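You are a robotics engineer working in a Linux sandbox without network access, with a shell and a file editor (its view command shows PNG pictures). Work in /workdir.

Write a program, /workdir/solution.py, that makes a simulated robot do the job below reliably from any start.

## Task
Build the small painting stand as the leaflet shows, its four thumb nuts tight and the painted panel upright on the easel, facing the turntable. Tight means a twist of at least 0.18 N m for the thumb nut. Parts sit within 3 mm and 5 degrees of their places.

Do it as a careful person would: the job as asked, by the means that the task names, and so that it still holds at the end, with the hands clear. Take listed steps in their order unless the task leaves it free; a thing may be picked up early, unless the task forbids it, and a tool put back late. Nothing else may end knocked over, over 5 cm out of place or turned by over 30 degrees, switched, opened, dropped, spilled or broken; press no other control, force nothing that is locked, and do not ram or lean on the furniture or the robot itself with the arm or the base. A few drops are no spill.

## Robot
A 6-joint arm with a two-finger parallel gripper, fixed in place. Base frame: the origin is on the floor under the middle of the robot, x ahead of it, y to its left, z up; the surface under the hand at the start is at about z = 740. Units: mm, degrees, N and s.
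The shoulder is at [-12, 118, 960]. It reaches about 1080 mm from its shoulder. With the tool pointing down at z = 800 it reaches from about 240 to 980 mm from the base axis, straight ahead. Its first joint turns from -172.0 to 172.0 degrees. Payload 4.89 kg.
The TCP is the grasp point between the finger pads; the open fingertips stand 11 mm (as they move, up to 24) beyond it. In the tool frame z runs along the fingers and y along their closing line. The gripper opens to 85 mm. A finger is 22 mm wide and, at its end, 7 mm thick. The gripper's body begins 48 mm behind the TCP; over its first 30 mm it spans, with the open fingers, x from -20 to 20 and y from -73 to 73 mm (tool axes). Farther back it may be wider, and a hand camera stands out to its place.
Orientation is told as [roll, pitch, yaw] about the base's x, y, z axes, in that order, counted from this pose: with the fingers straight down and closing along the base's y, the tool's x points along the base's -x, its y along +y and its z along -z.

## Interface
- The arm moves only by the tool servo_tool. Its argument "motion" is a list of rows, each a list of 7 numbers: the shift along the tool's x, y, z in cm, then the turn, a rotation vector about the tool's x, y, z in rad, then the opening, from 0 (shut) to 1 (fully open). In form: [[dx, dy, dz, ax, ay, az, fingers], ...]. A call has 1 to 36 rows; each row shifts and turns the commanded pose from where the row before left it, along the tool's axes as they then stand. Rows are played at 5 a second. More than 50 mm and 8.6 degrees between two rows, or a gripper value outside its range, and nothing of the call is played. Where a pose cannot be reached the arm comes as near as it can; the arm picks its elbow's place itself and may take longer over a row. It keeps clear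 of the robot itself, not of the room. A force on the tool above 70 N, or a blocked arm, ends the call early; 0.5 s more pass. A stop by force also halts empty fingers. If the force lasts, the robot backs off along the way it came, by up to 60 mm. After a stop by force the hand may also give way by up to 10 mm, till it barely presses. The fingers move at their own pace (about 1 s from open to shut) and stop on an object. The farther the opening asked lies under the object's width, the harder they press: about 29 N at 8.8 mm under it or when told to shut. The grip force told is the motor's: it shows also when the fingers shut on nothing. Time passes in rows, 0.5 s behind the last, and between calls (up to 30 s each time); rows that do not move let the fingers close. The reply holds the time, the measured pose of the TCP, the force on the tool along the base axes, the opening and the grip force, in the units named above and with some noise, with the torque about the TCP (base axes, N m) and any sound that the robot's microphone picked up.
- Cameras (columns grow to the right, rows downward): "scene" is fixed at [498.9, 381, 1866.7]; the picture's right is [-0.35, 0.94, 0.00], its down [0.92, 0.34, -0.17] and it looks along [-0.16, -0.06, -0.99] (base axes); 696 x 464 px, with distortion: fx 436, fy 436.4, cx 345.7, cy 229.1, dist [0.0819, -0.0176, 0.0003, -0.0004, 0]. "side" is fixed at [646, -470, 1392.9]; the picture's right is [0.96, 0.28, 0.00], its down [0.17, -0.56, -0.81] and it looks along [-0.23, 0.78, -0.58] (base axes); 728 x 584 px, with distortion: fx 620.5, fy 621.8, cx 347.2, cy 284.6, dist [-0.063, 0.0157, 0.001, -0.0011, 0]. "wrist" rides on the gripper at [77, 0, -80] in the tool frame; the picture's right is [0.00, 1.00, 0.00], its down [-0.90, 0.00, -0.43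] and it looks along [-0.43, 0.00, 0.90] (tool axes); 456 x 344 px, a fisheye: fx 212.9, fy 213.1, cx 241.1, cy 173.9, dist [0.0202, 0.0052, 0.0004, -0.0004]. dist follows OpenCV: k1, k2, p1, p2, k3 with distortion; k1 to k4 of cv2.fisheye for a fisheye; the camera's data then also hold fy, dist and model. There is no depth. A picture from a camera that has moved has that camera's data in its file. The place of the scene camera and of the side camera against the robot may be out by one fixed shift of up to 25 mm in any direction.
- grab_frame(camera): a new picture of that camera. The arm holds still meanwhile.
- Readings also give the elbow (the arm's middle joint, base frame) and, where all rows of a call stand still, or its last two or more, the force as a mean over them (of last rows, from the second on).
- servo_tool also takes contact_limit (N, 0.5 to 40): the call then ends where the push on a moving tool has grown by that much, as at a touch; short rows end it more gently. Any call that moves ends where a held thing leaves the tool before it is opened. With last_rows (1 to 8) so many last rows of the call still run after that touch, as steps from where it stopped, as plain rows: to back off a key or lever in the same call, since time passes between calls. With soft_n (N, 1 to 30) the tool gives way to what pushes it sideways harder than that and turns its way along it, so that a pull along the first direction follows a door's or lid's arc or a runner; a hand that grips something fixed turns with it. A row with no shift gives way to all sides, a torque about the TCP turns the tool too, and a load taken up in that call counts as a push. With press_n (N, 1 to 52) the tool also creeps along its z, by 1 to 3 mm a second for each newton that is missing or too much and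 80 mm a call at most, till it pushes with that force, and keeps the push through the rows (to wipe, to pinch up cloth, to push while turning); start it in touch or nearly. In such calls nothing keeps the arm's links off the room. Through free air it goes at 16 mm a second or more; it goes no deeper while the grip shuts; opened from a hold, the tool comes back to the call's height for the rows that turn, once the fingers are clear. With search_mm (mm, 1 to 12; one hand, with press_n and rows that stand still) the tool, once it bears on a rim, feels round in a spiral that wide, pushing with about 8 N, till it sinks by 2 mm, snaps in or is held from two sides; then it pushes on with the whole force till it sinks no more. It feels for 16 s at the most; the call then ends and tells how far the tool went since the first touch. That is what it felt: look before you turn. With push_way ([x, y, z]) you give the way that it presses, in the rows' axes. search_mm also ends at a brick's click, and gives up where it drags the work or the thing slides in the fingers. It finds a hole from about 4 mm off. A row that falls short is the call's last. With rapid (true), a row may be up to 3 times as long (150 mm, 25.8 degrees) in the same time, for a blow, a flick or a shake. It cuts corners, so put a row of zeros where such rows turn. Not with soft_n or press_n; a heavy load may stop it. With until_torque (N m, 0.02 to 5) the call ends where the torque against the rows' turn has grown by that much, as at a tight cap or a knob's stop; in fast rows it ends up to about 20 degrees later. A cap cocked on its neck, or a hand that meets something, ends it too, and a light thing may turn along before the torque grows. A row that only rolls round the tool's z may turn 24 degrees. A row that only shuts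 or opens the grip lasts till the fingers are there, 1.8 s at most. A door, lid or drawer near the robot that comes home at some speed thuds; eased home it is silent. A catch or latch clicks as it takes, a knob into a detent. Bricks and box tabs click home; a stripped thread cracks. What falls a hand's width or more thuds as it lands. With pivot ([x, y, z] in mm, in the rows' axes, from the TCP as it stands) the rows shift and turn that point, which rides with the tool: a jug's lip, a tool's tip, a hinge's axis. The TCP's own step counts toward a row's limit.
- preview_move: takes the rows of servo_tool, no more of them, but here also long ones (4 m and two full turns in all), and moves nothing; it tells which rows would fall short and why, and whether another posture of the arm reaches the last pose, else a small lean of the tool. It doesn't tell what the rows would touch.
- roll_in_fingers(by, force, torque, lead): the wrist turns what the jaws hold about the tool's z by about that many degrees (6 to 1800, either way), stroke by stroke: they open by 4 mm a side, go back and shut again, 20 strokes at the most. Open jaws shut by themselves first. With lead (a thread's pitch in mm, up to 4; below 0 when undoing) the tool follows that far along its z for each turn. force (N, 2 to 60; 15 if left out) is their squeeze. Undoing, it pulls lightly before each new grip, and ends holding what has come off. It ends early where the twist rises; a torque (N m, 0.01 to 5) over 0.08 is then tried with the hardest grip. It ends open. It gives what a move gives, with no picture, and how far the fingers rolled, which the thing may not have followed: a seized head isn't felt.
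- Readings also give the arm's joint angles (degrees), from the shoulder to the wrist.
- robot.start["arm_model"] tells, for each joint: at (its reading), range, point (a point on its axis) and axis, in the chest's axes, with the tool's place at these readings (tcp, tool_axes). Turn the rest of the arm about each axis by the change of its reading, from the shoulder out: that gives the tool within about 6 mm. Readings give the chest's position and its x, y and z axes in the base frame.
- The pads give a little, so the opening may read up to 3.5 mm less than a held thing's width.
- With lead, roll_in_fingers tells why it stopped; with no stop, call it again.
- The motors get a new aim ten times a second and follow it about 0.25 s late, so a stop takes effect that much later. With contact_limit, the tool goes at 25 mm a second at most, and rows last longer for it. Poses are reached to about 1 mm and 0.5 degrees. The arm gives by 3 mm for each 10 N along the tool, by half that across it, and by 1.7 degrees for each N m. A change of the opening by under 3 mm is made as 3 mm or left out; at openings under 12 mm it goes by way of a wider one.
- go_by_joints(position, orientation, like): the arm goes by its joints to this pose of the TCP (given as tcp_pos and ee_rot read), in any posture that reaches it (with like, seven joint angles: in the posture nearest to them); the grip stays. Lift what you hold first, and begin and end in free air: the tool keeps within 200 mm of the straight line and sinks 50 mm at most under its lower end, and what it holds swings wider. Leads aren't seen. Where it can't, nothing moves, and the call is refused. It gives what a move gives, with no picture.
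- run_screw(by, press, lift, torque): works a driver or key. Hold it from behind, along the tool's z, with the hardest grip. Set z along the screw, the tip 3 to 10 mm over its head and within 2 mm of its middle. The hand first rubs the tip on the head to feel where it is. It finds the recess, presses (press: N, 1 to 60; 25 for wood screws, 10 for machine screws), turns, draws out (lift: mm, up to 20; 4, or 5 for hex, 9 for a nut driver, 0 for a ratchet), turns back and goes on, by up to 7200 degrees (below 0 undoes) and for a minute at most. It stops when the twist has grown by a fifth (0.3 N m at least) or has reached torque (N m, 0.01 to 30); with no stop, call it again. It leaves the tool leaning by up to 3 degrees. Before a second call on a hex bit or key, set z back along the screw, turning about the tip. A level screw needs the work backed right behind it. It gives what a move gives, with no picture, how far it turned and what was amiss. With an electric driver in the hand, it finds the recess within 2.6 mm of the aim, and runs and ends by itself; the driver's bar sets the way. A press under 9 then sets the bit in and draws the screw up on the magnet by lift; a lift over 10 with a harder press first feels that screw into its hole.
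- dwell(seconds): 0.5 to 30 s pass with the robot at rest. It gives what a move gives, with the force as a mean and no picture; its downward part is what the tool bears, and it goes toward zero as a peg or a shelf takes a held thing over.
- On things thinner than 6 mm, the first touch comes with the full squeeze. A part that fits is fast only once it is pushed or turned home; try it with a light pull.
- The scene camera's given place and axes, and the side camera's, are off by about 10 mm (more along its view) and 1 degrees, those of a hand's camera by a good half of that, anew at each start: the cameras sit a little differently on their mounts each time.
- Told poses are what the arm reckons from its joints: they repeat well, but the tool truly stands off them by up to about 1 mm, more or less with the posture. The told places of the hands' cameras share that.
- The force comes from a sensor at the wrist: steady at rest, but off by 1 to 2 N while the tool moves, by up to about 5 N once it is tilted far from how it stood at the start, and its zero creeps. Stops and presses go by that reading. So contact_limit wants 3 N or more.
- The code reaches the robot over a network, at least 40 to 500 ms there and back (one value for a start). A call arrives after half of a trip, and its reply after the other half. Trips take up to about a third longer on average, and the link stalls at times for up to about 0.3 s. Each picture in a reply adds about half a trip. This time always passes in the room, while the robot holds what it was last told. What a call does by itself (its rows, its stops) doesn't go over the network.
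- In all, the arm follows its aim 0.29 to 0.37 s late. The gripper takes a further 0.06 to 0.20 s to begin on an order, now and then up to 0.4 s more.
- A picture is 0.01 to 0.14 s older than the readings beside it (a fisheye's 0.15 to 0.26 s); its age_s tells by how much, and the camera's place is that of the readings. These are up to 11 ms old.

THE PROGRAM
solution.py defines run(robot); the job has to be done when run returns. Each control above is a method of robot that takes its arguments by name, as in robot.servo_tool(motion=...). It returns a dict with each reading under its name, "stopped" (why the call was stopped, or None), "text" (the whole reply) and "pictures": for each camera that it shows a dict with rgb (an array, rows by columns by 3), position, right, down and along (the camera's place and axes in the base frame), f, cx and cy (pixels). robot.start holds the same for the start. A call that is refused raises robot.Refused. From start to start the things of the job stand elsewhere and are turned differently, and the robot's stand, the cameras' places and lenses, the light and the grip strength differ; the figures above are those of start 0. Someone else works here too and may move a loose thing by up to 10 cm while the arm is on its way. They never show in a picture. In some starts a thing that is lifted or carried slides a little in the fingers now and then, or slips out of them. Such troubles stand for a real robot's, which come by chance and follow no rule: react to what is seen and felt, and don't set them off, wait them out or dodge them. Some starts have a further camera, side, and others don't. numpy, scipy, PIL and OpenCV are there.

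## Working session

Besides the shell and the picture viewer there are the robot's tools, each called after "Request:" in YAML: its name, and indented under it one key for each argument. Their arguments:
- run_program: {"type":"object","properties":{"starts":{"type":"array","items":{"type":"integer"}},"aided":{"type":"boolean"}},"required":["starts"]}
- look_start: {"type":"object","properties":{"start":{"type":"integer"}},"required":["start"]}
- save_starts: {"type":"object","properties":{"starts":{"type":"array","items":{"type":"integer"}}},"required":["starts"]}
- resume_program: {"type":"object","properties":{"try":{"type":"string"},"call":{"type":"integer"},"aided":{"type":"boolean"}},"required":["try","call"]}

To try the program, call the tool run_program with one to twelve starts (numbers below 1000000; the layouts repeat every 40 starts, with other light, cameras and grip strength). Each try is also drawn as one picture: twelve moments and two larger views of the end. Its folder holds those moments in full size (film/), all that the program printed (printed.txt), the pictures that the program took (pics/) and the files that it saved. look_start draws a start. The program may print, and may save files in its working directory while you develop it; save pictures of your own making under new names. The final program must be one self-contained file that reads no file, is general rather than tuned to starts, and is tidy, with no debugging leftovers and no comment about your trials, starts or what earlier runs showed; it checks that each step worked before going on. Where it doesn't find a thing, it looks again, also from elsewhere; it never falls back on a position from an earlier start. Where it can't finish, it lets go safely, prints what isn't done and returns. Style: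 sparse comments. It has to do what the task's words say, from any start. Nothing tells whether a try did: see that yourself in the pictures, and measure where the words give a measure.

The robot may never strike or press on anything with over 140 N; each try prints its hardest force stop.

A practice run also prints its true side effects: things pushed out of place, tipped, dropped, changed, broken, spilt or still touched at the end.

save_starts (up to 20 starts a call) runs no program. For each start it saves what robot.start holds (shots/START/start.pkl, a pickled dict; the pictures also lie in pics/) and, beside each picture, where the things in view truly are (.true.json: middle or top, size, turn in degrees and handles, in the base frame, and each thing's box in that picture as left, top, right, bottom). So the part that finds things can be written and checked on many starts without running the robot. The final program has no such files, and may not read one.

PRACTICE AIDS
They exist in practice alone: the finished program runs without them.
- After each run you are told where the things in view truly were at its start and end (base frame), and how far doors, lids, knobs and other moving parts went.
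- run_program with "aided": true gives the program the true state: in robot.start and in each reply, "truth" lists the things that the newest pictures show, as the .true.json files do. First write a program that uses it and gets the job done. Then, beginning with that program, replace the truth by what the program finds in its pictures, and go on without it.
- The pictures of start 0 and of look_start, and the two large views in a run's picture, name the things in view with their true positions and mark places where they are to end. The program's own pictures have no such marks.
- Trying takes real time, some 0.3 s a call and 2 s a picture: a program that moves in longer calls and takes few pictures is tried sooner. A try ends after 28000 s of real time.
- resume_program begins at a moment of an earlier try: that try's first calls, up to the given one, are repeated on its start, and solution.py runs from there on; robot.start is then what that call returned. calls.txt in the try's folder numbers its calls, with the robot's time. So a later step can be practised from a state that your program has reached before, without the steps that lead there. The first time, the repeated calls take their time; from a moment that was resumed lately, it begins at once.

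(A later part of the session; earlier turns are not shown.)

```bash
cd /workdir && cat src/g_arm.py src/h_survey.py
```

```text
# ---------------------------------------------------------------- moving

class Slipped(Trouble):
    """The held part left the fingers."""


class Lost(Trouble):
    """A part is nowhere to be seen."""


def reading_pose(reply):
    return pose(reply['tcp_pos'], Rotation.from_euler('xyz', reply['ee_rot'], degrees=True).as_matrix() @ DOWN)


def from_polar(v):
    radius, azimuth, z, lean_x, lean_y, roll = v
    return level(0, 0, z, azimuth) @ pose((radius, 0, 0), turn((lean_x, lean_y, 0), 1) @ turn(Z, roll) @ DOWN)


def apart(A, B):
    d = to_twist(inv(A) @ B)
    return np.linalg.norm(d[:3]), np.linalg.norm(d[3:])


class Arm:
    """Turns poses into rows, and keeps track of the commanded pose (aim) beside the measured one."""

    def __init__(self, robot):
        self.robot, self.linkage = robot, Linkage(robot.start)
        self.read(robot.start)
        self.aim, self.aim_known, self.opening = self.pose, False, self.width
        self.mount = Mount(robot.start['pictures']['wrist']['rgb'])

    def read(self, reply):
        self.reply, self.pose = reply, reading_pose(reply)
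        self.force, self.torque = np.array(reply['wrist_force']), np.array(reply['wrist_torque'])
        self.width, self.squeeze = reply['gripper_width'], reply['finger_force']
        return reply['stopped']

    def row(self, step=np.zeros(6)):
        return [float(v) for v in (*step[:3] / 10, *np.radians(step[3:]), min(1.0, self.opening / FULL_OPEN))]

    def play(self, rows, **options):
        try:
            stopped = self.read(self.robot.servo_tool(motion=rows, **options))
        except self.robot.Refused as refusal:
            raise Trouble(f'a move was refused: {refusal}') from None
        if stopped or 'press_n' in options or 'soft_n' in options:
            self.aim, self.aim_known = self.pose, False
        if stopped and 'left the tool' in stopped:
            raise Slipped('it slipped out of the fingers')
        return stopped

    def move(self, *path, step=40.0, rest=0, **options):
        """Goes through the poses in straight lines; returns why it stopped early, or None."""
        stops = [self.aim]
        for T in path:
            last = stops[-1]
            shift, swing = apart(last, T)
            count = int(max(shift / step, swing / 8.4)) + 1
            stops += [between(last, T, (k + 1) / count) for k in range(count)]
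        stops += stops[-1:] * rest
        for first in range(0, len(stops) - 1, 36):
            part = stops[first:first + 37]
            stopped = self.play([self.row(to_twist(inv(a) @ b)) for a, b in zip(part, part[1:])], **options)
            if stopped:
                return stopped
            self.aim = part[-1]
            shift, swing = apart(self.aim, self.pose)
            if shift > 15 or swing > 8 or 'out of reach' in self.reply['text']:
                self.aim, self.aim_known = self.pose, False
                raise Trouble('the arm fell short of its aim')
        return None

    def rolling(self, degrees, step=23.0):
        count = int(np.ceil(abs(degrees) / step))
        return [self.row(np.r_[0, 0, 0, Z * degrees / count])] * count

    def renew_aim(self):
        """Makes the commanded pose known again, by ordering the arm to where it stands."""
        if not self.aim_known or apart(self.aim, self.pose)[0] > 2:
            self.aim, reply = self.pose, self.reply
            try:
                self.read(self.robot.go_by_joints(position=reply['tcp_pos'], orientation=reply['ee_rot'],
                                                  like=reply['joint angles']))
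            except self.robot.Refused:
                return
            self.aim_known = True

    def set_fingers(self, opening):
        self.opening = float(np.clip(opening, 0, FULL_OPEN))
        self.play([self.row()])

    def feel(self):
        self.read(self.robot.dwell(seconds=0.5))
        return self.force

    def look(self):
        picture = self.robot.grab_frame(camera='wrist')['pictures']['wrist']
        self.mount.offsets.append(picture['position'] - (self.pose @ CAMERA)[:3, 3])
        note('pic', self.pose)  #D
        return View(picture, self.mount, self.width)

    def viewpoint(self, target, yaw, slant, distance):
        """The tool pose whose camera sees target along yaw, slant degrees off straight down."""
        T = tool_pose((0, 0, 0), yaw, slant - angle(CAMERA[:3, 2], Z))
        return shifted(T, target - apply(T @ CAMERA, (0, 0, distance)))

    def clearance(self, T, points, obstacles, limit=25.0):
        """How far the tool's points and the wrist stay off the obstacles; negative where out of reach."""
        solution = self.linkage.solve(T)
        if solution is None:
            return -99.0
        return min(obstacles.gap(apply(T, points), limit), obstacles.gap(solution[1], limit + WRIST) - WRIST)

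    def polar(self, T):
        """Radius, azimuth, height, lean and roll, the roll counted as the last joint turns."""
        azimuth = heading(T[:3, 3])
        R = turn(Z, -azimuth) @ T[:3, :3]
        lean = aligning(-Z, R[:, 2])
        solution = self.linkage.solve(T, margin=-3)
        near = -12 - solution[0][5] if solution else -12
        roll = near + wrap(heading((lean.T @ R @ DOWN)[:, 0]) - near)
        return np.r_[np.hypot(*T[:2, 3]), azimuth, T[2, 3], to_twist(pose(R=lean))[3:5], roll]

    def within_reach(self, v):
        for shift in (0, 15, 30, 50, 75, 100, 130, 160):
            T = from_polar(v + np.eye(6)[0] * shift * np.sign(650 - v[0]))
            if self.linkage.solve(T):
                break
        return T

    def route(self, start, goal, points, obstacles):
        """The lowest clear way from start to goal, round the robot's axis; None if there is none."""
        a, b = self.polar(start), self.polar(goal)
        ends = [(T, self.clearance(T, points, obstacles), apply(T, points)[:, 2].min()) for T in (start, goal)]
        if ends[1][1] < -1:
            return None

        def clear(T, margin):
            gap, low = 20, obstacles.table + 62
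            for end, end_gap, end_low in ends:
                away = np.linalg.norm(T[:2, 3] - end[:2, 3]) + apart(T, end)[1]
                gap, low = min(gap, min(end_gap, margin) - 1 + 0.4 * away), min(low, end_low - 2 + 0.6 * away)
            return apply(T, points)[:, 2].min() > low and self.clearance(T, points, obstacles) > max(gap, -2)

        for margin, rise in itertools.product((8, 1.5), (None, 0, 30, 60, 100, 150, 210, 280)):
            corners = [a, b]
            if rise is not None:
                corners[1:1] = [np.r_[v[:2], max(a[2], b[2]) + rise, v[3:]] for v in (a, b)]
            path = []
            for p, q in zip(corners, corners[1:]):
                d = np.abs(q - p)
                way = np.linalg.norm([d[0], np.radians(d[1]) * max(p[0], q[0]), d[2]])
                swing = np.linalg.norm([d[3], d[4], q[5] + q[1] - p[5] - p[1]])
                count = int(np.ceil(max(way / 44, swing / 8) - 0.01))
                leg = [self.within_reach(p + (q - p) * (k + 1) / count) for k in range(count)]
                path += leg + leg[-1:]
            if all(clear(T, margin) for T in path):
                return path[:-2] + [goal]
        return None


# ---------------------------------------------------------------- telling what stands where

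STOCK = {'nut': 4, 'bar': 2, 'cup': 1, 'dish': 1, 'turntable': 1}
BLOCK_HEIGHT, BASE_HEIGHT = 14, 11
LEVEL = (8, 8, 4, 0.2, 0.2, 6)
HALF_TURN = pose(R=turn(Z, 180))
RACK_PLACES = ([('rib', pose((x, -73, 0))) for x in (-60, -20)] + [('cheek', pose((x, -67, 0))) for x in (20, 60)]
               + [('panel', pose((0, 132.4, -13.3)))])
BAR_SLOTS = [pose((0, y, -7)) for y in (42, 82)]


def best(fits):
    return max(fits, key=lambda fit: fit.score, default=None)


def fit_at(room, kind, T, views, sigma=LEVEL, reaches=(5, 3, 2, 1.5), without=()):
    return Fit(kind, T, nearest(views, apply(T, SHAPES[kind].middle), 4), sigma, reaches, room.solids(*without))


def find_flat(room, chart, kind, lift=0, sigma=LEVEL):
    """The best fit of a large level thing, tried both ways round."""
    fits = []
    for suit, T in chart.peaks(kind, UPRIGHT, room.table + lift, 5):
        for flip in (SAME, HALF_TURN):
            fits.append(fit_at(room, kind, T @ flip, chart.views, sigma, (9, 7, 5, 3, 2, 1.5)))
            fits[-1].score += suit + fits[-1].edge
    fit = best(fit for fit in fits if fit.edge > 0.25 and fit.count > 100)
    if not fit:
        raise Trouble(f'the {kind} is not to be seen')
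    return fit


def add_backdrop(room, chart, outward):
    """Enters the table's outline, the leaflets that stand on it and the wall behind it."""
    steps = np.arange(-250, 251, chart.cell)
    x, y = np.meshgrid(steps, steps)
    inside = (np.abs(x) < 215) & (y > -70) & (y < -45)
    band = (np.abs(x) < 245) & (y > -100) & (y < -45) & ((np.abs(x) > 226) | (y < -80))
    peaks = chart.peaks('leaflet', RESTS['leaflet'][0], room.table, 8, [np.float32(inside), np.float32(band)],
                        room.table + 5)
    fits = [fit_at(room, 'leaflet', T, chart.views, (15, 15, 0.5, 1, 1, 4), (12, 8, 5, 3, 2)) for _, T in peaks
            if angle(np.cross(Z, T[:3, 0]), outward) < 35]
    for fit in sorted(fits, key=lambda fit: -fit.score):
        if fit.score > 0.5 and all(np.linalg.norm(fit.pose[:3, 3] - other.pose[:3, 3]) > 400
                                   for other in room.all('leaflet')):
            slid = [fit_at(room, 'leaflet', fit.pose @ pose((x, 0, 0)), chart.views, (8, 1, 0.5, 0.2, 0.2, 0.2), (6,))
                    for x in range(-120, 121, 20)]
            room.add('leaflet', best(slid).pose)
    wood = chart.grid[cv2.blur(chart.layer('wood', round(room.table))[0], (7, 7)) > 0.6]
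    frame = min((level(0, 0, room.table, heading(outward) - 90 + yaw) for yaw in range(-15, 16)),
                key=lambda T: np.ptp(np.percentile(wood @ T[:2, 1], (0.2, 99.8))))
    room.top = frame[:2, :2], *np.percentile(wood @ frame[:2, :2], (0.2, 99.8), axis=0)
    room.add('wall', frame @ pose((0, room.top[2][1] + 25, 0)))


def weigh(room, fit, *without):
    """Marks a fit down where it would be hidden, float, sink into something or rest in an unusual way."""
    shape = SHAPES[fit.kind]
    P = apply(fit.pose, shape.P)
    gap = Obstacles(room.solids(*without), room.table).gap(P)
    misfit = max(gap, -1.5 * gap) if fit.kind in STOCK else gap - 4
    facing = sum(len(shape.edges(apply(inv(fit.pose), m.view.camera[:3, 3]))[0]) for m in fit.matches)
    fit.score -= (0.04 * ramp(fit.pose[2, 2], 1, -1) + 0.2 * ramp(misfit, 2, 7)
                  + 0.3 * ramp(room.table - P[:, 2].min(), 4, 8) + 0.35 * ramp(fit.count / (facing + 1), 0.4, 0.15))
    return fit


def find_loose(room, chart, kind, count, without=()):
    """Fits of a part in each way that it can rest, at the likeliest places; the best come first."""
    fits, shape = [], SHAPES[kind]
    for R in RESTS.get(kind, [UPRIGHT]):
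        for _, T in chart.peaks(kind, R, room.table + 5, count):
            p = apply(T, shape.middle)
            T = resting(kind, T[:3, :3], *p[:2], room.floor(p, *without))
            flips = [T] if abs(R[2, 2]) > 0.9 and shape.round else [T, pose(p) @ HALF_TURN @ pose(-p) @ T]
            fits += [fit_at(room, kind, U, chart.views, (6, 6, 5, 2, 2, 10), without=without) for U in flips]
    return sorted((weigh(room, fit, *without) for fit in fits if fit.count > 25 and fit.colour > 0.15),
                  key=lambda fit: -fit.score)


def intrudes(room, fit, *without):
    """Whether the fit would lie inside another part or under a leaflet."""
    shape = SHAPES[fit.kind]
    P = apply(fit.pose, shape.P[::3])
    for thing in room.things:
        if thing.kind == 'leaflet':
            x, y, z = apply(inv(thing.pose), P).T
            if ((np.abs(x) < thing.shape.high[0]) & (y > 0) & (z > 0)).mean() > 0.3:
                return True
        elif thing not in without and thing.kind in RESTS:
            if shape.round and thing.shape.round:
                if np.linalg.norm(thing.middle - P.mean(0)) < 0.6 * (shape.radius + thing.shape.radius):
                    return True
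            elif (thing.shape.distance(apply(inv(thing.pose), P)) < 1.5).mean() > 0.3:
                return True
    return False


def front_first(T, views):
    """Turns the base plate's pose so that its yellow FRONT mark lies towards -y."""
    patch = np.array([(x, y, 0) for x in range(-20, 21, 2) for y in range(-100, -72, 2)])[None]

    def yellow(U):
        return sum(1 - sample(view.maps['steel'], view.project(apply(U, patch))).mean()
                   for view in nearest(views, T[:3, 3], 4))

    return max((T, T @ HALF_TURN), key=yellow)


def painted_first(T, views, before):
    """Turns the panel's pose so that its painted face looks towards -y and the painted sea is at its foot."""
    face = np.array([(x, 0, z) for x in range(-55, 56, 10) for z in (20, 30, 40, 50, 120, 135, 150, 165)])
    sea = np.where(face[:, 2] < 89, 1, -1)

    def suit(U):
        total, P = -np.linalg.norm(U[:3, 3] - before[:3, 3]) / 100, apply(U, face)
        for view in views:
            blue = sample(view.maps['blue'], view.project(P[None]))[0]
            total += view.shows(P) @ (blue * sea - 0.12) * max(0, unit(P.mean(0) - view.camera[:3, 3]) @ U[:3, 1])
        note('paint', U, total)  #D
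        return total

    return max((T @ flip @ over for flip in (SAME, HALF_TURN) for over in (SAME, pose((0, 0, 178), turn(Y, 180)))),
               key=suit)


def take_stock(room, views, base):
    """Calibrates the camera and enters all that the views show into the room."""
    centre = unit(base[:3, 3] * (1, 1, 0)) * 580
    deck = find_flat(room, Chart(views, centre, 640, 4.0), 'deck', BLOCK_HEIGHT)
    (base, deck), _ = calibrate(views[0].mount, [('base', base), ('deck', deck.pose)], views)
    room.table = base[2, 3] - BASE_HEIGHT
    room.add('base', front_first(levelled(base), views))
    room.add('deck', best(fit_at(room, 'deck', deck @ flip, views) for flip in (SAME, HALF_TURN)).pose)
    coarse, fine = Chart(views, centre, 720, 4.0), Chart(views, centre, 600, 2.5)
    for kind, lift in (('board', 0), ('ring', BLOCK_HEIGHT), ('rack', 0)):
        fit = find_flat(room, coarse, kind, lift, (8, 8, 0.2, 0.05, 0.05, 6))
        note(kind, fit)  #D
        room.add(kind, fit.pose)
    for plate in room.all('deck', 'ring'):
        room.add(plate.kind + ' rest', plate.pose)
    rack = room.all('rack')[0]
    options = [[fit_at(room, kind, rack.pose @ flip @ T, views, (4, 4, 0.05, 1, 1, 2), (4, 3, 2, 1.5))
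                for kind, T in RACK_PLACES] for flip in (SAME, HALF_TURN)]
    k = np.argmax([sum(fit.score for fit in fits) for fits in options])
    if np.median([fit.edge for fit in options[k]]) < 0.5:
        raise Trouble('the parts in the rack are not to be seen')
    rack.pose = rack.pose @ (HALF_TURN if k else SAME)
    for fit in options[k]:
        note(fit.kind, fit)  #D
        room.add(fit.kind, fit.pose)
    add_backdrop(room, coarse, rack.pose[:3, 1] * np.sign(rack.pose[:3, 1] @ centre))
    for kind in ('turntable', 'cup', 'dish', 'bar', 'nut'):
        fits = find_loose(room, fine, kind, 3 * STOCK[kind])
        for fit in fits:
            if len(room.all(kind)) < STOCK[kind] and fit.score > 0.2 and not intrudes(room, fit):
                note(kind, fit)  #D
                room.add(kind, fit.pose)
    bare = (coarse.layer('wood', round(room.table))[0] > 0.75).astype(np.uint8)
    space = cv2.distanceTransform(bare, cv2.DIST_L2, 3) * coarse.cell
    room.spots = np.dstack([coarse.grid, space])[::5, ::5][space[::5, ::5] > 30]


def righting(kind, T):
    """The least turn that leaves a part as it would rest on a level floor."""
    R = T[:3, :3]
    ups = [unit(Z - R[:, 2] * R[2, 2] + 1e-9) if SHAPES[kind].round and abs(rest[2, 2]) < 0.1 else R @ rest[2]
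           for rest in RESTS.get(kind, [UPRIGHT])]
    return aligning(max(ups, key=lambda up: up[2]), Z)


def settle(room, fit, views, *without):
    """Refits a part that stands nearly as it would on a level floor so that it does so exactly."""
    shape, R = SHAPES[fit.kind], righting(fit.kind, fit.pose)
    if angle(R[2], Z) > 5:
        return fit
    middle = apply(fit.pose, shape.middle)
    T = pose(middle, R @ fit.pose[:3, :3]) @ pose(-shape.middle)
    floor = room.floor(middle, *without)
    gap = apply(T, shape.P)[:, 2].min() - floor
    free = fit_at(room, fit.kind, T, views, (3, 3, 2, 0.01, 0.01, 3), (2, 1.5), without)
    may_stand_in_slot = floor > room.table and T[2, 2] > 0.9
    if abs(gap) <= (3 if may_stand_in_slot else 9):
        down = fit_at(room, fit.kind, shifted(T, -gap * Z), views, (3, 3, 0.1, 0.01, 0.01, 3), (5, 3, 2, 1.5), without)
        free = down if down.score > free.score - 0.15 else free
    return free if free.score > fit.score - 0.2 else fit


def colour_volume(room, thing, views, low, cell, size):
    """How well each cell of a box fits the part's colour; what other parts account for counts little."""
    P = (low + cell * np.moveaxis(np.indices(size), 0, -1)).reshape(size[0], -1, 3)
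    total = 0
    for view in views:
        cap = np.ones(view.rgb.shape[:2], np.float32)
        for other in room.things:
            if other is not thing and COLOURS.get(other.kind, 'brown') != 'brown':
                points = apply(other.pose, other.shape.P)
                points = points[view.shows(points)]
                if len(points):
                    cv2.fillConvexPoly(cap, cv2.convexHull(view.project(points).astype(np.int32)), 0.45)
        uv, eye = view.project(P), view.camera[:3, 3]
        behind = eye + (P - eye) * (eye[2] - room.table) / np.maximum(eye[2] - P[..., 2:], 1)
        own = sample(np.minimum(view.maps[COLOURS[thing.kind]], cap), uv)
        own = np.minimum(own, 0.3 + room.over_table(behind, 15))
        total = total + 0.3 + sample(view.clear, uv / 4) * (own - 0.3)
    return (total * room.over_table(P, -20)).reshape(size) / len(views)


def attitudes(room, thing, views, count=3000, cell=4.0):
    """Poses of a plate, at any slant, in which it fills what shows its colour; found by random climbing."""
    shape, chance, reach = thing.shape, np.random.default_rng(0), 110 + thing.shape.radius
    low, size = np.r_[thing.middle[:2] - reach, room.table - cell], np.array([2 * reach, 2 * reach, 220]) // cell
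    volume = colour_volume(room, thing, views, low, cell, size.astype(int))
    volume[..., 0] = 0
    P = chance.uniform(shape.low - 14, shape.high + 14, (4000, 3)) - shape.middle
    P -= np.outer(P @ shape.axes[2], shape.axes[2])
    away = shape.distance(P + shape.middle)
    P = np.vstack([P[away < -1][:60], P[(away > 5) & (away < 14)][:40]])

    def suit(R, p):
        cells = np.clip((P @ R.as_matrix().swapaxes(1, 2) + (p - low)[:, None]) / cell + 0.5, 0, size - 1)
        values = volume[tuple(np.moveaxis(cells.astype(int), -1, 0))]
        return values[:, :60].mean(1) - 0.6 * values[:, 60:].mean(1)

    odds = volume.ravel().astype(float) ** 6
    p = low + cell * np.c_[np.unravel_index(chance.choice(len(odds), count, p=odds / odds.sum()), volume.shape)]
    R = Rotation.from_quat(chance.normal(size=(count, 4)))
    score = suit(R, p)
    for step in np.geomspace(16, 1.5, 110):
        jump = chance.normal(0, step, (count, 6)) * (chance.random((count, 6)) < 0.5)
        S, q = R * Rotation.from_rotvec(jump[:, :3], degrees=True), p + jump[:, 3:]
        new = suit(S, q)
        better = (new > score)[:, None]
        R = Rotation.from_quat(np.where(better, S.as_quat(), R.as_quat()))
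        p, score = np.where(better, q, p), np.maximum(new, score)
    found = []
    for k in np.argsort(-score)[:400]:
        T = pose(p[k], R[int(k)].as_matrix()) @ pose(-shape.middle)
        if len(found) < 24 and all(sum(apart(T, U)) > 14 for U in found):
            found.append(T)
    return found


def leaning(room, kind, T, views, *without):
    """Fits of a plate that stands at T but may have rocked over in its slot."""
    return [fit_at(room, kind, T @ pose(R=turn(SHAPES[kind].axes[0], lean)), views, (3, 3, 0.15, 3, 3, 3),
                   (4, 3, 3, 2, 1.5), without) for lean in range(-10, 11, 2)]


def identify(room, thing, views):
    """The best fit of a loose part in close views, whichever way up it lies."""
    kind, shape, guess = thing.kind, thing.shape, thing.pose
    fits = [fit_at(room, kind, guess, views, (5, 5, 3, 1, 1, 4), (7, 5, 3, 2, 1.5), [thing])]
    if shape.round or kind == 'bar' or fits[0].score < 0.7:
        chart = Chart(views, apply(guess, shape.middle), 130 + shape.radius, 2.0)
        fits += find_loose(room, chart, kind, 2, [thing])

    def merit(fit):
        slanted = min(angle(righting(kind, fit.pose)[2], Z), angle(fit.pose[:3, 2], Z)) > 3
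        return (fit.score - 0.15 * ramp(np.linalg.norm(apply(fit.pose, shape.middle) - thing.middle), 20, 40)
                - slanted * (0.12 if shape.round else 0.2))

    def tilted(T, *reaches, tilt=15):
        fit = fit_at(room, kind, T, views, (5, 5, 5, tilt, tilt, 8), (*reaches, 5, 3, 3, 2, 1.5), [thing])
        return weigh(room, settle(room, fit, views, thing), thing)

    fits = sorted((fit for fit in fits if not intrudes(room, fit, thing)), key=merit, reverse=True)
    fits = [tilted(fit.pose, tilt=tilt) for fit in fits[:4] for tilt in (0.1, 15)]
    if kind in FAINT and guess[2, 2] > 0.9:
        fits += leaning(room, kind, guess, views, thing)
        for fit in fits:
            if max(apart(fit.pose, guess)) < 12:
                fit.score = max(fit.score, fit.edge - 0.1 + 0.15 * fit.colour)
    if max(map(merit, fits), default=0) < 0.7:
        if not shape.round:
            slanted = [tilted(T, 8) for T in attitudes(room, thing, views)]
            fits += [fit for fit in slanted if not intrudes(room, fit, thing)]
        elif fits:
            T = max(fits, key=merit).pose
            middle = pose(apply(T, shape.middle))
            fits += [tilted(middle @ pose(R=turn(turn(Z, yaw) @ X, 25) @ R) @ pose(-shape.middle), 8, 5)
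                     for R in (T[:3, :3], turn(Z, heading(T[:3, 0]))) for yaw in range(0, 360, 60)]
    return max((fit for fit in fits if fit.count > 25), key=merit, default=None)
```

```bash
cd /workdir && cat src/i_grips.py src/j_steps.py
```

```text
# ---------------------------------------------------------------- choosing a grip

Grip = collections.namedtuple('Grip', 'pose width cost plays')
Seat = collections.namedtuple('Seat', 'pose depth flat', defaults=[0, None])
Plan = collections.namedtuple('Plan', 'cost grip source pick pick_opening seat place place_opening')

# A point between the pads, the closing line, the width there, how far the fingertips may pass the point
# (None for a plate that lies flat and is taken by its edges) and a cost.
HOLDS = {
    'rib': [((0, y, 16), X, 6, 6, abs(y) / 20) for y in (0, -15, 15, -30, 30, -45, 45, -58, 58)]
    + [((0, y, 13), Z, 26, None, 3) for y in (0, -18, 18, -68, 68)],
    'cheek': [((0, 9, 100), X, 6, 6, 0), ((0, 7, 85), X, 6, 6, 0.2), ((0, 5, 66), X, 6, 6, 1),
              ((0, 4.5, 62), unit(Y - 0.108 * Z), 33, None, 3)]
    + [((0, y, z), X, 6, 6, 4) for y, z in ((-8, 45), (13, 60), (30, 28), (-28, 8), (3, 4))],
    'bar': [((x, 0, 14), Y, 6, 6, abs(x) / 20) for x in (0, -15, 15, -30, 30, -42, 42, -52, 52)]
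    + [((x, 0, 20), Y, 6, 1, 8 + abs(x) / 20) for x in (0, -25, 25, -48, 48)]
    + [((x, 0, 11), Z, 22, None, 3 + abs(x) / 50) for x in (0, -30, 30, -60, 60)],
    'panel': [((x, 0, 160), Y, 4, 10, abs(x) / 20) for x in (0, -25, 25)] + [((0, 0, 170), Y, 4, 6, 3)]
    + [((x, 0, z), Y, 4, 6, 3 + abs(z - 100) / 40) for x in (-55.5, 55.5) for z in (30, 65, 100, 130, 160)],
    'deck': [((0, 2, -4), X, 24, 8, 0)],
    'ring': [((42.7, 3.8, -3), unit(80 * Y - 6 * X), 51, 13, 0), ((46, -40, -3), Y, 64, 2.2, 8)]
    + [((-0.5, y, -3), X, 31, 2.2, 6 + abs(y) / 78) for y in (0, -78, 78)],
    'nut': [((0, 0, 10), X, 26, 5.5, 0)],
    'cup': [((0, 0, 40), X, 50, 8, 0)],
    'dish': [((0, 0, 13), X, 51.4, 4, 0)],
    'turntable': [((0, 0, 14), X, 54, 3.5, 0)],
}
BACK_OFF, HOOK_OPENING, STAND_RADIUS = 60, 32, 175
SKEWS = (22, 30, 37, 44)  # between a flat panel and the fingers that pinch its edge


@functools.cache
def grips(kind):
    found, shape = [], SHAPES[kind]
    for point, closing, width, depth, cost in HOLDS[kind]:
        across, tip = unit(np.cross(closing, Y if abs(closing[0]) > 0.9 else X)), tip_reach(width)
        pad = np.array([(x, width / 2 - 1, tip - z) for x in range(-9, 10, 2) for z in np.arange(0.5, 30)])
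        ways = [closing] if shape.round else [closing, -closing]
        shorts = (0,) if depth is None else (0, 2.5, 5) if depth > 2.5 else (0, 1.5)
        for degrees, y, short in itertools.product(range(0, 360, 10), ways, shorts):
            z = turn(closing, degrees) @ across
            T = pose(point + ((depth or 0) - short - tip) * z, np.c_[np.cross(y, z), y, z])
            if depth is None:
                down = shape.axes[2] * np.sign(shape.axes[2] @ z)
                T = shifted(T, down * (shape.half - 1 - (apply(T, hand_skin(width)) @ down).max()))
            area = 2 * min((shape.distance(apply(T, pad * (1, side, 1))) < 0).sum() for side in (1, -1))
            if z[2] < -0.999 if kind in ('deck', 'ring') else area > 24:
                plays = [play for play, least in ((14, 2), (8, 1))
                         if shape.distance(apply(T, hand_skin(width + play))).min() > least]
                if 8 in plays:
                    found.append(Grip(T, width, cost + 0.6 * short + 3 * ramp(area, 90, 24), plays))
    return found


def twins(kind, T):
    """The poses that leave the part looking the same."""
    if SHAPES[kind].round:
        if T[2, 2] < 0.999:
            T = T @ pose(R=turn(Z, heading(T[2, :2]) - 90))
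        return [T @ pose(R=turn(Z, spin)) for spin in range(0, 360, 15)]
    return [T, T @ HALF_TURN] if kind in ('rib', 'bar') else [T]


def upward(T):
    """The way that a part leaves its place."""
    return T[:3, 2] if T[2, 2] > 0.95 else Z


def backed(T, distance=BACK_OFF):
    return T @ pose((0, 0, -distance))


def sources(thing):
    """Where a part is held once gripped: as it lies, or a flat panel raised by the edge that was pinched."""
    T, seats = thing.pose, [Seat(thing.pose)]
    if thing.kind == 'panel' and abs(T[2, 1]) > 0.9:
        for out, hinge in ((X, -63.5 * X), (-X, 63.5 * X), (Z, 0 * Z), (-Z, 178 * Z)):
            axis, slope = np.cross(out, Y) * np.sign(T[2, 1]), 90 - angle(T[:3, :3] @ out, Z)
            seats += [Seat(T @ pose(hinge, turn(axis, a)) @ pose(-hinge), 0, T) for a in np.array(SKEWS) - slope]
    return seats


def hooked(T, seat):
    """Where the fingers shut for the grip T; at a flat panel the lower one reaches just under its edge."""
    if seat.flat is None:
        return T
    line = apply(inv(seat.pose) @ T, np.outer(range(24), Z))
    edge = line[np.argmax(SHAPES['panel'].distance(line) < 0)]
    return shifted(T, apply(seat.flat, edge) - apply(seat.pose, edge)
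                   + (HOOK_OPENING / 2 - 5) * T[:3, 1] * np.sign(T[2, 1]))


class Access:
    """The ways that the hand can get at a part in any of the given seats."""

    def __init__(self, arm, room, thing, seats, lean_limit=72, lean_cost=0.05):
        self.arm, self.shape, self.grips, self.check = arm, thing.shape, grips(thing.kind), functools.cache(self.check)
        self.obstacles = Obstacles(room.solids(thing), room.table)
        self.options = [(seat, U) for seat in seats for U in twins(thing.kind, seat.pose)]
        tools = np.array([U for _, U in self.options]) @ np.array([grip.pose for grip in self.grips])[:, None]
        lean = np.degrees(np.arccos(np.clip(-tools[..., 2, 2], -1, 1)))
        roll = np.degrees(np.arctan2(tools[..., 1, 0], tools[..., 0, 0])
                          - np.arctan2(tools[..., 1, 3], tools[..., 0, 3]))
        lowest = np.array([(T[:, 2, :3] @ hand_skin(grip.width + 8)[::3].T).min(1) + T[:, 2, 3]
                           for T, grip in zip(tools, self.grips)])
        self.costs = np.where((lean < lean_limit) & (lowest > room.table + 0.5),
                              lean * lean_cost + np.abs(wrap(roll - 180)) / 400, np.inf)
        for bad in thing.failed_grips:
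            alike = np.abs((tools[..., :3, 1:3] * bad[:3, 1:3]).sum(-2)).min(-1) > 0.92
            self.costs += 3 * alike * (np.linalg.norm(tools[..., :3, 3] - bad[:3, 3], axis=-1) < 12)

    def check(self, g, n):
        """The cost of a tight fit and the opening to come in with."""
        grip, (seat, U) = self.grips[g], self.options[n]
        T, found = hooked(U @ grip.pose, seat), (np.inf, None)
        if self.obstacles.gap(apply(T, hand_skin(grip.width + 8)[::23]), 1) < 0.5:
            return found
        hook = seat.flat is not None
        if hook and self.shape.distance(apply(inv(seat.flat) @ T, hand_skin(HOOK_OPENING))).min() < 1.5:
            return found
        others = [backed(T), shifted(U @ grip.pose, 35 * upward(U)), backed(T, 25)]
        if not all(self.arm.clearance(V, np.zeros((1, 3)), self.obstacles, 2) > -9 for V in others[:2] + [T]):
            return found
        if T[2, 2] > -0.97:
            above = (shifted(V, rise * Z) for V in others[:2] for rise in (45, 100))
            others += filter(self.arm.linkage.solve, above)
        for extra, play in enumerate([HOOK_OPENING - grip.width] if hook else grip.plays):
            opening = min(grip.width + play, FULL_OPEN)
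            skin = hand_skin(opening)
            gap = self.arm.clearance(T, skin, self.obstacles, 6)
            if gap > 0.5:
                gap = min(gap, self.obstacles.gap(apply(U @ grip.pose, hand_skin(grip.width)), 6),
                          *(self.arm.clearance(V, skin, self.obstacles, 8) - 1 for V in others))
            if gap > 0.5:
                found = min(found, (extra + 2.5 * ramp(gap, 5, 0.5), opening))
            if gap > 3.5 or gap < -3:
                break
        return found

    def best(self, g):
        """For grip number g: the cost, the opening and the number of the option."""
        found = (np.inf, None, None)
        for n in np.argsort(self.costs[g])[:40]:
            if self.costs[g, n] >= found[0] - 0.3:
                break
            cost, opening = self.check(g, n)
            if cost + self.costs[g, n] < found[0]:
                found = (cost + self.costs[g, n], opening, n)
        return found

    def rule_out(self, seat):
        self.costs[:, [other is seat for other, _ in self.options]] = np.inf


def plan_transfer(source, target):
    """The cheapest way to take a part from where it lies to one of the target's seats, or None."""
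    floor = source.costs.min(1) + target.costs.min(1) + [grip.cost for grip in source.grips]
    plan = None
    for g in np.argsort(floor):
        if floor[g] >= (plan.cost - 0.3 if plan else np.inf):
            break
        pick_cost, pick_opening, m = source.best(g)
        if pick_opening:
            place_cost, place_opening, n = target.best(g)
            cost = source.grips[g].cost + pick_cost + place_cost
            if place_opening and (not plan or cost < plan.cost):
                plan = Plan(cost, source.grips[g], *source.options[m], pick_opening, *target.options[n], place_opening)
    return plan


def stations(room, thing):
    """Places to set a part down for a new grip, as lists of seats, the more upright ones first."""
    kind, shape, obstacles = thing.kind, thing.shape, Obstacles(room.solids(thing))
    rack, stand, spots = room.all('rack')[0].pose, room.all('base')[0].middle, []
    for x, y, space in sorted(room.spots, key=lambda s: abs(np.hypot(*s[:2]) - 600) / 4 - min(s[2], 110)):
        if len(spots) < 4 and all(np.hypot(x - a, y - b) > 90 for a, b in spots):
            gap = obstacles.gap(np.array([(x, y, room.table + 8)]), 200)
            if min(space, gap - 10, np.hypot(x - stand[0], y - stand[1]) - STAND_RADIUS) > shape.radius:
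                spots.append((x, y))

    def on_table(R, yaws):
        return [Seat(resting(kind, turn(Z, yaw) @ R, x, y, room.table)) for x, y in spots for yaw in yaws]

    def in_rack(places, depth):
        parts = Obstacles(room.solids(thing, *room.all('rack')))
        return [Seat(rack @ T, depth) for T in places if parts.gap(apply(rack @ T, shape.P)) > 5]

    if shape.round:
        return [on_table(UPRIGHT, [0]), on_table(ON_SIDE, range(0, 360, 30)), on_table(INVERTED, [0])]
    own_places = [T for other, T in RACK_PLACES if other == kind]
    as_it_lies = on_table(thing.pose[:3, :3], range(0, 360, 30))
    if kind in ('cheek', 'panel'):
        return [in_rack(own_places, 13), as_it_lies]
    if kind in ('bar', 'rib'):
        lying = UPRIGHT if kind == 'bar' else turn(Z, 90)
        on_end = [resting(kind, turn(Y, a) @ lying, x, *BAR_SLOTS[0][1:3, 3]) for x in (0, -30, 30) for a in (90, -90)]
        return [in_rack(own_places or BAR_SLOTS[:1], 7), on_table(UPRIGHT, range(0, 180, 30)), in_rack(on_end, 7),
                as_it_lies]
    return [as_it_lies]


def plan_move(arm, room, thing, seat):
    """The first move of a chain that ends in the seat; on the way the part may be set down for a new grip."""
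    ladder = [[seat]] + [seats for seats in stations(room, thing) if seats]

    @functools.cache
    def target(rung):
        if rung:
            return Access(arm, room, thing, ladder[rung])
        return Access(arm, room, thing, ladder[0], {'nut': 3, 'panel': 95}.get(thing.kind, 24), 0.15)

    def first_move(starts, rungs):
        source = Access(arm, room, thing, starts)
        for rung, _ in itertools.product(range(rungs), range(12)):
            plan = plan_transfer(source, target(rung))
            if plan and (rung == 0 or first_move([plan.seat], rung)):
                return plan
            if plan:
                target(rung).rule_out(plan.seat)
        return None

    return first_move(sources(thing), len(ladder))


def plan_aside(arm, room, thing):
    source = Access(arm, room, thing, sources(thing))
    plans = (plan_transfer(source, Access(arm, room, thing, seats)) for seats in stations(room, thing) if seats)
    return next(filter(None, plans), None)


def pressing(thing, along):
    """Poses of the shut fingers on top of a part, the more upright and central ones first."""
    tip = hand_skin(0)[hand_skin(0)[:, 2] > tip_reach(0) - 0.5]
    for lean, offset, yaw in itertools.product((0, 15, 30), (0, 0.3, -0.3, 0.6, -0.6), range(0, 360, 90)):
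        for axis in range(0, 360 if lean else 1, 90):
            T = pose(R=turn(turn(Z, axis) @ along, lean) @ tool_pose(0, heading(along) + yaw)[:3, :3])
            T = shifted(T, thing.middle + offset * thing.shape.radius * along - tip_reach(0) * T[:3, 2])
            heights = np.arange(30, -10, -0.5)
            P = apply(inv(thing.pose), apply(T, tip) + heights[:, None, None] * Z)
            touching = thing.shape.distance(P).min(1) < 0
            if touching.any():
                yield shifted(T, heights[touching.argmax()] * Z)


def plan_drag(arm, room, thing, planner):
    """A slide under the fingertips after which the planner finds a grip, or else one into the open."""
    start, middle, shape = thing.pose, thing.middle, thing.shape
    obstacles, floor = Obstacles(room.solids(thing), room.table), room.floor(middle, thing)
    around = Obstacles(room.solids(thing, *room.all('rack', 'board')))
    P = apply(start, shape.P)
    raised, skin = P + 2.5 * Z, hand_skin(0)
    along = unit(max(start[:3, :3].T * (shape.high - shape.low)[:, None] * (1, 1, 0), key=np.linalg.norm))
    tools, slides = list(pressing(thing, along)), []
    for yaw, length in itertools.product(range(0, 360, 45), (30, 45, 70, 100, 140, 190)):
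        way = turn(Z, yaw) @ along
        shifts, beyond = np.linspace(0, length, length // 10 + 2)[:, None] * way, middle + (length + 12) * way
        if (room.over_table(beyond, 15) and (room.floor(beyond, thing) == floor or thing.kind != 'panel')
                and min(obstacles.gap(raised + d, 2) for d in shifts) >= min(0, obstacles.gap(raised) - 1.5)):
            space = around.gap(P + shifts[-1] + 10 * Z, 60) - around.gap(P + 10 * Z, 60)
            slides.append((length / 4 + 8 * (yaw % 90 > 0) - space * (thing.kind != 'panel'), shifts))
    found = []
    for cost, shifts in sorted(slides, key=lambda slide: slide[0]):
        free = (T for T in tools if all(arm.clearance(shifted(T, d), skin, obstacles, 3) > 2
                                        for d in (*shifts, 40 * Z, shifts[-1] + 40 * Z)))
        T = next((T for T in free if arm.route(arm.aim, shifted(T, 40 * Z), skin, obstacles)), None)
        if T is not None:
            thing.pose = shifted(start, shifts[-1])
            possible = planner()
            thing.pose = start
            if possible:
                return T, shifts[-1]
            found.append((T, shifts[-1]) if cost < 5 else None)
            if len(found) > 14:
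                break
    return found[0] if found else None


# ---------------------------------------------------------------- the leaflet's steps

Step = collections.namedtuple('Step', 'kind support seat depth')
STEPS = ([Step('rib', 'base', pose((x, 0, 0)), 5) for x in (70, -70)]
         + [Step('deck', 'base', pose((0, 0, DECK_TOP)), 27), Step('ring', 'base', pose((70, 0, RING_TOP)), 19)]
         + [Step('nut', 'base', pose((x, y, z + THREAD)), STUD - THREAD) for x, y, z in NUT_SEATS]
         + [Step('cheek', 'deck', pose((x, CHEEK_Y, 0)), 12) for x in (48, -48)]
         + [Step('bar', 'deck', pose((0, CHEEK_Y + y, z)), 20) for y, z in ((28.9, 28), (10.5, 100))]
         + [Step('cup', 'ring', pose((46, -40, -26)), 26), Step('dish', 'ring', pose((40, 40, -6)), 6),
            Step('turntable', 'deck', pose((0, -58, -8)), 8),
            Step('panel', 'deck', pose((0, 35.6, 10.4), turn(X, -EASEL_LEAN)), 18)])
BOLTED = 8  # the nuts are tightened after so many steps
```

```bash
cd /workdir && cat src/k_work.py
```

```text
# ---------------------------------------------------------------- looking, picking and placing

TABLE, TALLEST = 740, 190
SURE, TRUST = 0.6, 0.5
SLIDE = 19  # how far a part may have slid in the fingers unseen
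EDGE_ON = ('rib', 'cheek', 'panel')  # held so that the camera sees little but their edge
SWEEPS = ((640, 300, 90), (560, 280, 0), (720, 280, -90))


class Worker:
    def __init__(self, robot):
        self.arm = Arm(robot)
        self.room = Room(TABLE)
        self.held = self.hold = self.held_width = self.origin = None
        self.sweeps = itertools.cycle(SWEEPS)

    def points(self, opening=None):
        if self.held:
            return np.vstack([hand_skin(self.arm.width), apply(self.hold, self.held.shape.P)])
        return hand_skin(opening or self.arm.width)

    def obstacles(self):
        return Obstacles(self.room.solids(self.held), self.room.table)

    def travel(self, goal, opening=None, obstacles=None):
        """Goes to the goal by a clear way; empty fingers arrive with the given opening."""
        arm, opening = self.arm, None if self.held else opening
        arm.renew_aim()
        if opening and opening < arm.width - 2:
            arm.set_fingers(opening)
        path = arm.route(arm.aim, goal, self.points(), obstacles or self.obstacles())
        if not path:
            raise Trouble('there is no clear way')
        if arm.move(*path, step=48, rest=2):
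            raise Trouble('the hand met something on its way')
        if opening and opening > arm.width + 2:
            arm.set_fingers(opening)
        if self.held and arm.width < self.held_width - min(3.0, 0.7 * self.held_width):
            raise Slipped('it slipped out of the fingers')

    def sweep(self, azimuth, radius, height, roll):
        """Pictures of the whole work area, from above all that stands there."""
        views = []
        for offset in sorted(np.linspace(-41, 49, 8), reverse=heading(self.arm.aim[:3, 3]) >= azimuth - 10):
            self.travel(from_polar((radius, azimuth + offset, self.room.table + height, 0, 0, roll)), FULL_OPEN)
            views.append(self.arm.look())
        return views

    def survey(self):
        arm, room = self.arm, self.room
        room.things.clear()
        azimuth, above = heading(arm.pose[:3, 3]), Obstacles([], room.table + TALLEST)
        for offset in (0, -30, 30, -60, 60, None):
            view = arm.look()
            peaks = Chart([view], view.tool[:3, 3], 600, 4.0).peaks('base', UPRIGHT, room.table + 3, 3)
            fits = [Fit('base', T, [view], (15, 15, 15, 1.5, 1.5, 5), (8, 5, 3, 2)) for _, T in peaks]
            fits = [fit for fit in fits if fit.edge * min(1, fit.count / 280) > 0.8]
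            if fits:
                break
            if offset is None:
                raise Trouble('the base plate is not to be seen')
            self.travel(from_polar((640, azimuth + offset, room.table + 420, 0, 8, 0)), obstacles=above)
        base = best(fits).pose
        azimuth = heading(base[:3, 3])
        views = self.sweep(azimuth, *next(self.sweeps))
        for yaw, slant in ((70, 55), (20, 5), (-50, 50), (-110, 10), (-170, 35)):
            T = arm.viewpoint(base[:3, 3], azimuth + yaw, slant, (350 - slant) / np.cos(np.radians(slant)))
            if arm.route(arm.aim, T, self.points(), above):
                self.travel(T, obstacles=above)
                views.append(arm.look())
        take_stock(room, views, base)
        base, close = room.all('base')[0], []
        for _ in range(3):
            close.append(self.look_at('base', base.pose, close, base, distance=160))
        bodies = [(thing.kind, thing.pose) for thing in room.all('base', 'deck')]
        note('fix', arm.mount.fix, base.pose)  #D
        base.pose = levelled(calibrate(arm.mount, bodies, views + close)[0][0])
        note('fix', arm.mount.fix, base.pose)  #D

    def look_at(self, kind, T, earlier, *without, distance=None):
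        """A close picture of the part at T, from another side than the earlier ones."""
        arm, shape, obstacles = self.arm, SHAPES[kind], self.obstacles()
        target, P, options = apply(T, shape.middle), apply(T, shape.P[::len(shape.P) // 24]), []
        for yaw, slant, far in itertools.product(range(0, 360, 30), (14, 28, 42), (1, 1.3, 1.7, 2.2)):
            U = arm.viewpoint(target, yaw, slant, far * (distance or 150 + shape.radius))
            eye = (U @ CAMERA)[:3, 3]
            parallax = min([angle(eye - target, view.camera[:3, 3] - target) for view in earlier], default=50)
            options.append((apart(arm.aim, U)[1] / 100 + 2 * far + 4 * ramp(parallax, 50, 10), U, eye))
        options.sort(key=lambda option: option[0])
        hand = np.vstack([self.points(FULL_OPEN), hand_skin(20)])
        for allowed in (0.15, 0.5, 1):
            for _, U, eye in options:
                if arm.clearance(U, hand, obstacles) < 22:
                    continue
                hidden = np.any([other.hides(apply(inv(V), P), apply(inv(V), eye))
                                 for other, V in self.room.solids(self.held, *without)], axis=0)
                if hidden.mean() <= allowed and arm.route(arm.aim, U, self.points(), obstacles):
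                    self.travel(U, FULL_OPEN)
                    return arm.look()
        raise Trouble('it cannot be seen from anywhere')

    def inspect(self, thing):
        """Looks for the loose part where it is thought to be and round there; true if it is found."""
        views = [self.look_at(thing.kind, thing.pose, [], thing)]
        for _ in range(4):
            views.append(self.look_at(thing.kind, thing.pose, views, thing))
            fit, before = identify(self.room, thing, views), thing.middle
            note('inspect', thing.kind, fit)  #D
            if not fit or fit.score < 0.3:
                break
            thing.pose = painted_first(fit.pose, views, thing.pose) if thing.kind == 'panel' else fit.pose
            moved = np.linalg.norm(thing.middle - before)
            if moved > 30:
                views = [self.look_at(thing.kind, thing.pose, [], thing)]
            elif fit.score > SURE or len(views) > 2 and moved < 1.5 and fit.edge > 0.7 and fit.score > 0.42:
                return True
        return False

    def search(self, kind):
        """Looks over the whole table again and enters the likely places of a part, one by one."""
        room = self.room
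        middle = room.all('base')[0].middle
        for sweep in SWEEPS:
            chart = Chart(self.sweep(heading(middle), *sweep), unit(middle * (1, 1, 0)) * 580, 620, 2.5)
            racked = [max(leaning(room, kind, room.all('rack')[0].pose @ T, chart.views), key=lambda fit: fit.edge)
                      for other, T in RACK_PLACES if other == kind]
            fits = find_loose(room, chart, kind, 5 + len(room.all(kind)))
            tried = []
            for fit in [fit for fit in racked if fit.edge > 0.6] + [fit for fit in fits if fit.score > 0.35]:
                p = apply(fit.pose, SHAPES[kind].middle)
                if len(tried) < 4 and all(np.linalg.norm(p - q) > 35 for q in tried) and not intrudes(room, fit):
                    tried.append(p)
                    note('candidate', kind, fit)  #D
                    yield room.add(kind, fit.pose)

    def find(self, kind):
        """A loose part of the kind, seen from close by; the one with the most room above it comes first."""
        def awkward(thing):
            return thing.tries, -Obstacles(self.room.solids(thing)).gap(thing.middle[None] + (0, 0, 90), 90)

        known = sorted((thing for thing in self.room.all(kind) if not thing.seat), key=awkward)
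        for thing in itertools.chain(known, self.search(kind)):
            if np.hypot(*thing.middle[:2]) < 1080 and self.inspect(thing):
                return thing
            self.room.things.remove(thing)
        raise Lost('it is not to be found')

    def pick(self, thing, plan):
        arm, grip, T = self.arm, plan.grip, plan.pick @ plan.grip.pose
        hook = plan.source.flat is not None
        lying = plan.source.flat if hook else plan.pick
        thing.failed_grips.append(T)
        self.travel(backed(hooked(T, plan.source)), plan.pick_opening)
        fit = Fit(thing.kind, lying, [arm.look()], (1, 1, 0.3, 0.1, 0.1, 0.01 if thing.shape.round else 0.5),
                  others=self.room.solids(thing))
        note('pick', fit, plan.cost, grip.pose, T, hook, plan.place)  #D
        if fit.count > 20 and fit.score < 0.45 and (thing.kind not in FAINT or fit.edge < 0.5):
            raise Trouble('it is no longer where it was')
        start, T = between(lying, fit.pose, TRUST) @ inv(lying) @ [hooked(T, plan.source), T]
        if (arm.move(backed(start, 30), contact_limit=10) or arm.move(backed(start, 6), contact_limit=8)
                or arm.move(start, step=2, contact_limit=8, rest=1)):
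            note('touch', to_twist(inv(start) @ arm.pose), arm.force)  #D
            if apart(arm.pose, start)[0] > 3:
                arm.move(backed(start), rest=2)
                raise Trouble('the fingers met something')
        arm.set_fingers(0)
        note('pinch', arm.width, arm.squeeze, arm.force, arm.torque) if hook else 0  #D
        if hook:
            arm.move(T, step=8, rest=2)
        arm.play([arm.row()] * 2)
        note('grip', arm.width, arm.squeeze, arm.force, to_twist(inv(T) @ arm.pose))  #D
        if not -3.8 < arm.width - grip.width < 1.5:
            arm.set_fingers(max(plan.pick_opening, arm.width + 6))
            arm.move(backed(T), rest=2)
            raise Trouble('the grip missed it')
        thing.failed_grips.pop()
        error = to_twist(inv(arm.pose) @ T) * (1, 0, 1, 0, 1, 0)
        self.held, self.hold, self.held_width = thing, from_twist(error) @ inv(grip.pose), arm.width
        sunk = self.room.floor(thing.middle, thing) - apply(fit.pose, thing.shape.P)[:, 2].min()
        self.origin = (plan.pick if hook else fit.pose), sunk * (sunk > 3), plan.pick_opening
        arm.move(shifted(T, 15 * upward(plan.pick)), step=8)
        arm.move(shifted(T, 35 * upward(plan.pick)))

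    def drag(self, thing, planner):
        """Slides a part that cannot be gripped where it is to where it can."""
        arm, found = self.arm, plan_drag(self.arm, self.room, thing, planner)
        if not found:
            raise Trouble(f'there is no room to grip the {thing.kind}')
        T, shift = found
        note('drag', T, shift)  #D
        arm.set_fingers(0)
        self.travel(shifted(T, 40 * Z))
        arm.move(shifted(T, 10 * Z), contact_limit=5) or arm.move(shifted(T, -25 * Z), step=1.5, contact_limit=4)
        note('touch', arm.pose, arm.force)  #D
        start, down = arm.pose, [float(v) for v in -arm.pose[2, :3]]
        arm.play([arm.row()] * 3, press_n=6, push_way=down)
        arm.move(shifted(arm.aim, shift), step=6, rest=1, press_n=6, push_way=down, contact_limit=20)
        thing.pose = shifted(thing.pose, (arm.pose - start)[:3, 3] * (1, 1, 0))
        note('dragged', arm.pose, arm.force, said(arm.reply))  #D
        arm.move(shifted(arm.aim, 40 * Z), rest=2)

    def measure_hold(self, view):
        """Finds how the part really sits in the fingers; it may have slid there."""
        kind, pads, T = self.held.kind, view.tool @ pose((0, 0, 16)), view.tool @ self.hold
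        if kind in EDGE_ON:
            return

        def fitted(slide, sigma, reaches):
            return Fit(kind, shifted(T, -slide * Z), [view], sigma, reaches, about=pads)

        fit = fitted(0, (1, 0.7, 0.03, 0.1, 0.2, 0.3), (6, 4, 3, 2, 1.5))
        slid = max((fitted(slide, (1.5, 0.7, 1.5, 0.3, 0.3 if self.held.shape.round else 2, 0.4), (5, 3, 2, 1.5))
                    for slide in (0, 4, 8)), key=lambda fit: fit.edge)
        note('hold', fit, slid, to_twist(inv(T) @ slid.pose))  #D
        if slid.edge > fit.edge + 0.15 or slid.edge > max(0.7, fit.edge) and max(apart(fit.pose, slid.pose)) > 2.5:
            self.hold = inv(view.tool) @ slid.pose
        elif fit.edge > 0.5:
            self.hold = between(self.hold, inv(view.tool) @ fit.pose, 1 if max(abs(fit.change)) > 1.5 else TRUST)

    def in_slot(self, up):
        """Whether the held plate, let down as far as it goes, meets a wall on both sides."""
        arm = self.arm
        start = shifted(arm.pose, 0.6 * up)
        walls = 0
        for side in (1, -1):
            arm.move(start, rest=1)
            walls += bool(arm.move(start @ pose((0, 2.5 * side, 0)), step=0.6, contact_limit=3.5, rest=1))
            note('probe', walls, to_twist(inv(start) @ arm.pose), arm.force)  #D
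        arm.move(start, rest=1)
        return walls == 2

    def lower(self, place, depth, search):
        """Lets the held part down into its place, feeling for the opening where it meets a rim; true if it is in."""
        arm, up = self.arm, upward(place)
        T = place @ inv(self.hold)

        def short():
            return (arm.pose[:3, 3] - T[:3, 3]) @ up

        def push(rows, newtons, **options):
            way = [float(v) for v in -up @ arm.pose[:3, :3]]
            arm.play([arm.row()] * rows, press_n=newtons, push_way=way, **options)
            note('push', options, said(arm.reply), short(), to_twist(inv(place) @ arm.pose @ self.hold), arm.force)  #D

        stopped = arm.move(shifted(T, (depth + 4) * up), contact_limit=8, rest=2)
        note('entry', bool(stopped), short(), to_twist(inv(place) @ arm.pose @ self.hold), arm.force)  #D
        if stopped and short() > depth + SLIDE - 3:
            return False
        if not stopped:
            stopped = arm.move(shifted(T, -8 * up), step=1.5, contact_limit=6)
        note('down', bool(stopped), short(), to_twist(inv(place) @ arm.pose @ self.hold), arm.force, arm.torque)  #D
        if not depth or short() < 1.8:
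            return True
        inside = max(2, depth - 3)
        push(6, 12 if short() < inside else 8)
        if short() < inside or self.held.kind in EDGE_ON and short() < SLIDE and self.in_slot(up):
            return True
        for _ in range(2):
            before = short()
            push(10, 12, search_mm=search)
            if short() < max(inside, before - depth + 1.5):
                return True
        return False

    def release(self, opening):
        arm, thing = self.arm, self.held
        thing.pose, self.held = arm.pose @ self.hold, None
        arm.set_fingers(opening)
        arm.move(backed(arm.aim), rest=2)

    def hover(self, place, depth):
        """Carries the held part to just above its place and takes a picture there."""
        self.travel(shifted(place, (depth + SLIDE) * upward(place)) @ inv(self.hold))
        view = self.arm.look()
        self.measure_hold(view)
        return view

    def set_down(self, place, depth, opening):
        self.hover(place, depth)
        if not self.lower(place, depth, 3):
            self.arm.move(shifted(self.arm.aim, (depth + SLIDE) * upward(place)), rest=2)
            raise Trouble('it cannot be set down')
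        self.release(opening)

    def recover(self, trouble):
        """Leaves the hand empty and in free air."""
        arm = self.arm
        if self.held and not isinstance(trouble, Slipped):
            try:
                return self.set_down(*self.origin)
            except Slipped:
                pass
            except Trouble:
                drop = apply(arm.aim, self.points())[:, 2].min() - self.room.table
                with contextlib.suppress(Trouble):
                    arm.move(shifted(arm.aim, -drop * Z), contact_limit=5)
        thing, self.held = self.held, None
        if thing:
            thing.pose, thing.tries = arm.pose @ self.hold, thing.tries - 1
            thing.pose = resting(thing.kind, thing.pose[:3, :3], *thing.middle[:2], self.room.floor(thing.middle, thing))
        if arm.opening < arm.width + 2:
            arm.set_fingers(arm.width + 12)
        arm.move(shifted(arm.aim, 50 * Z), contact_limit=15, rest=2)
        if thing:
            self.inspect(thing)
```

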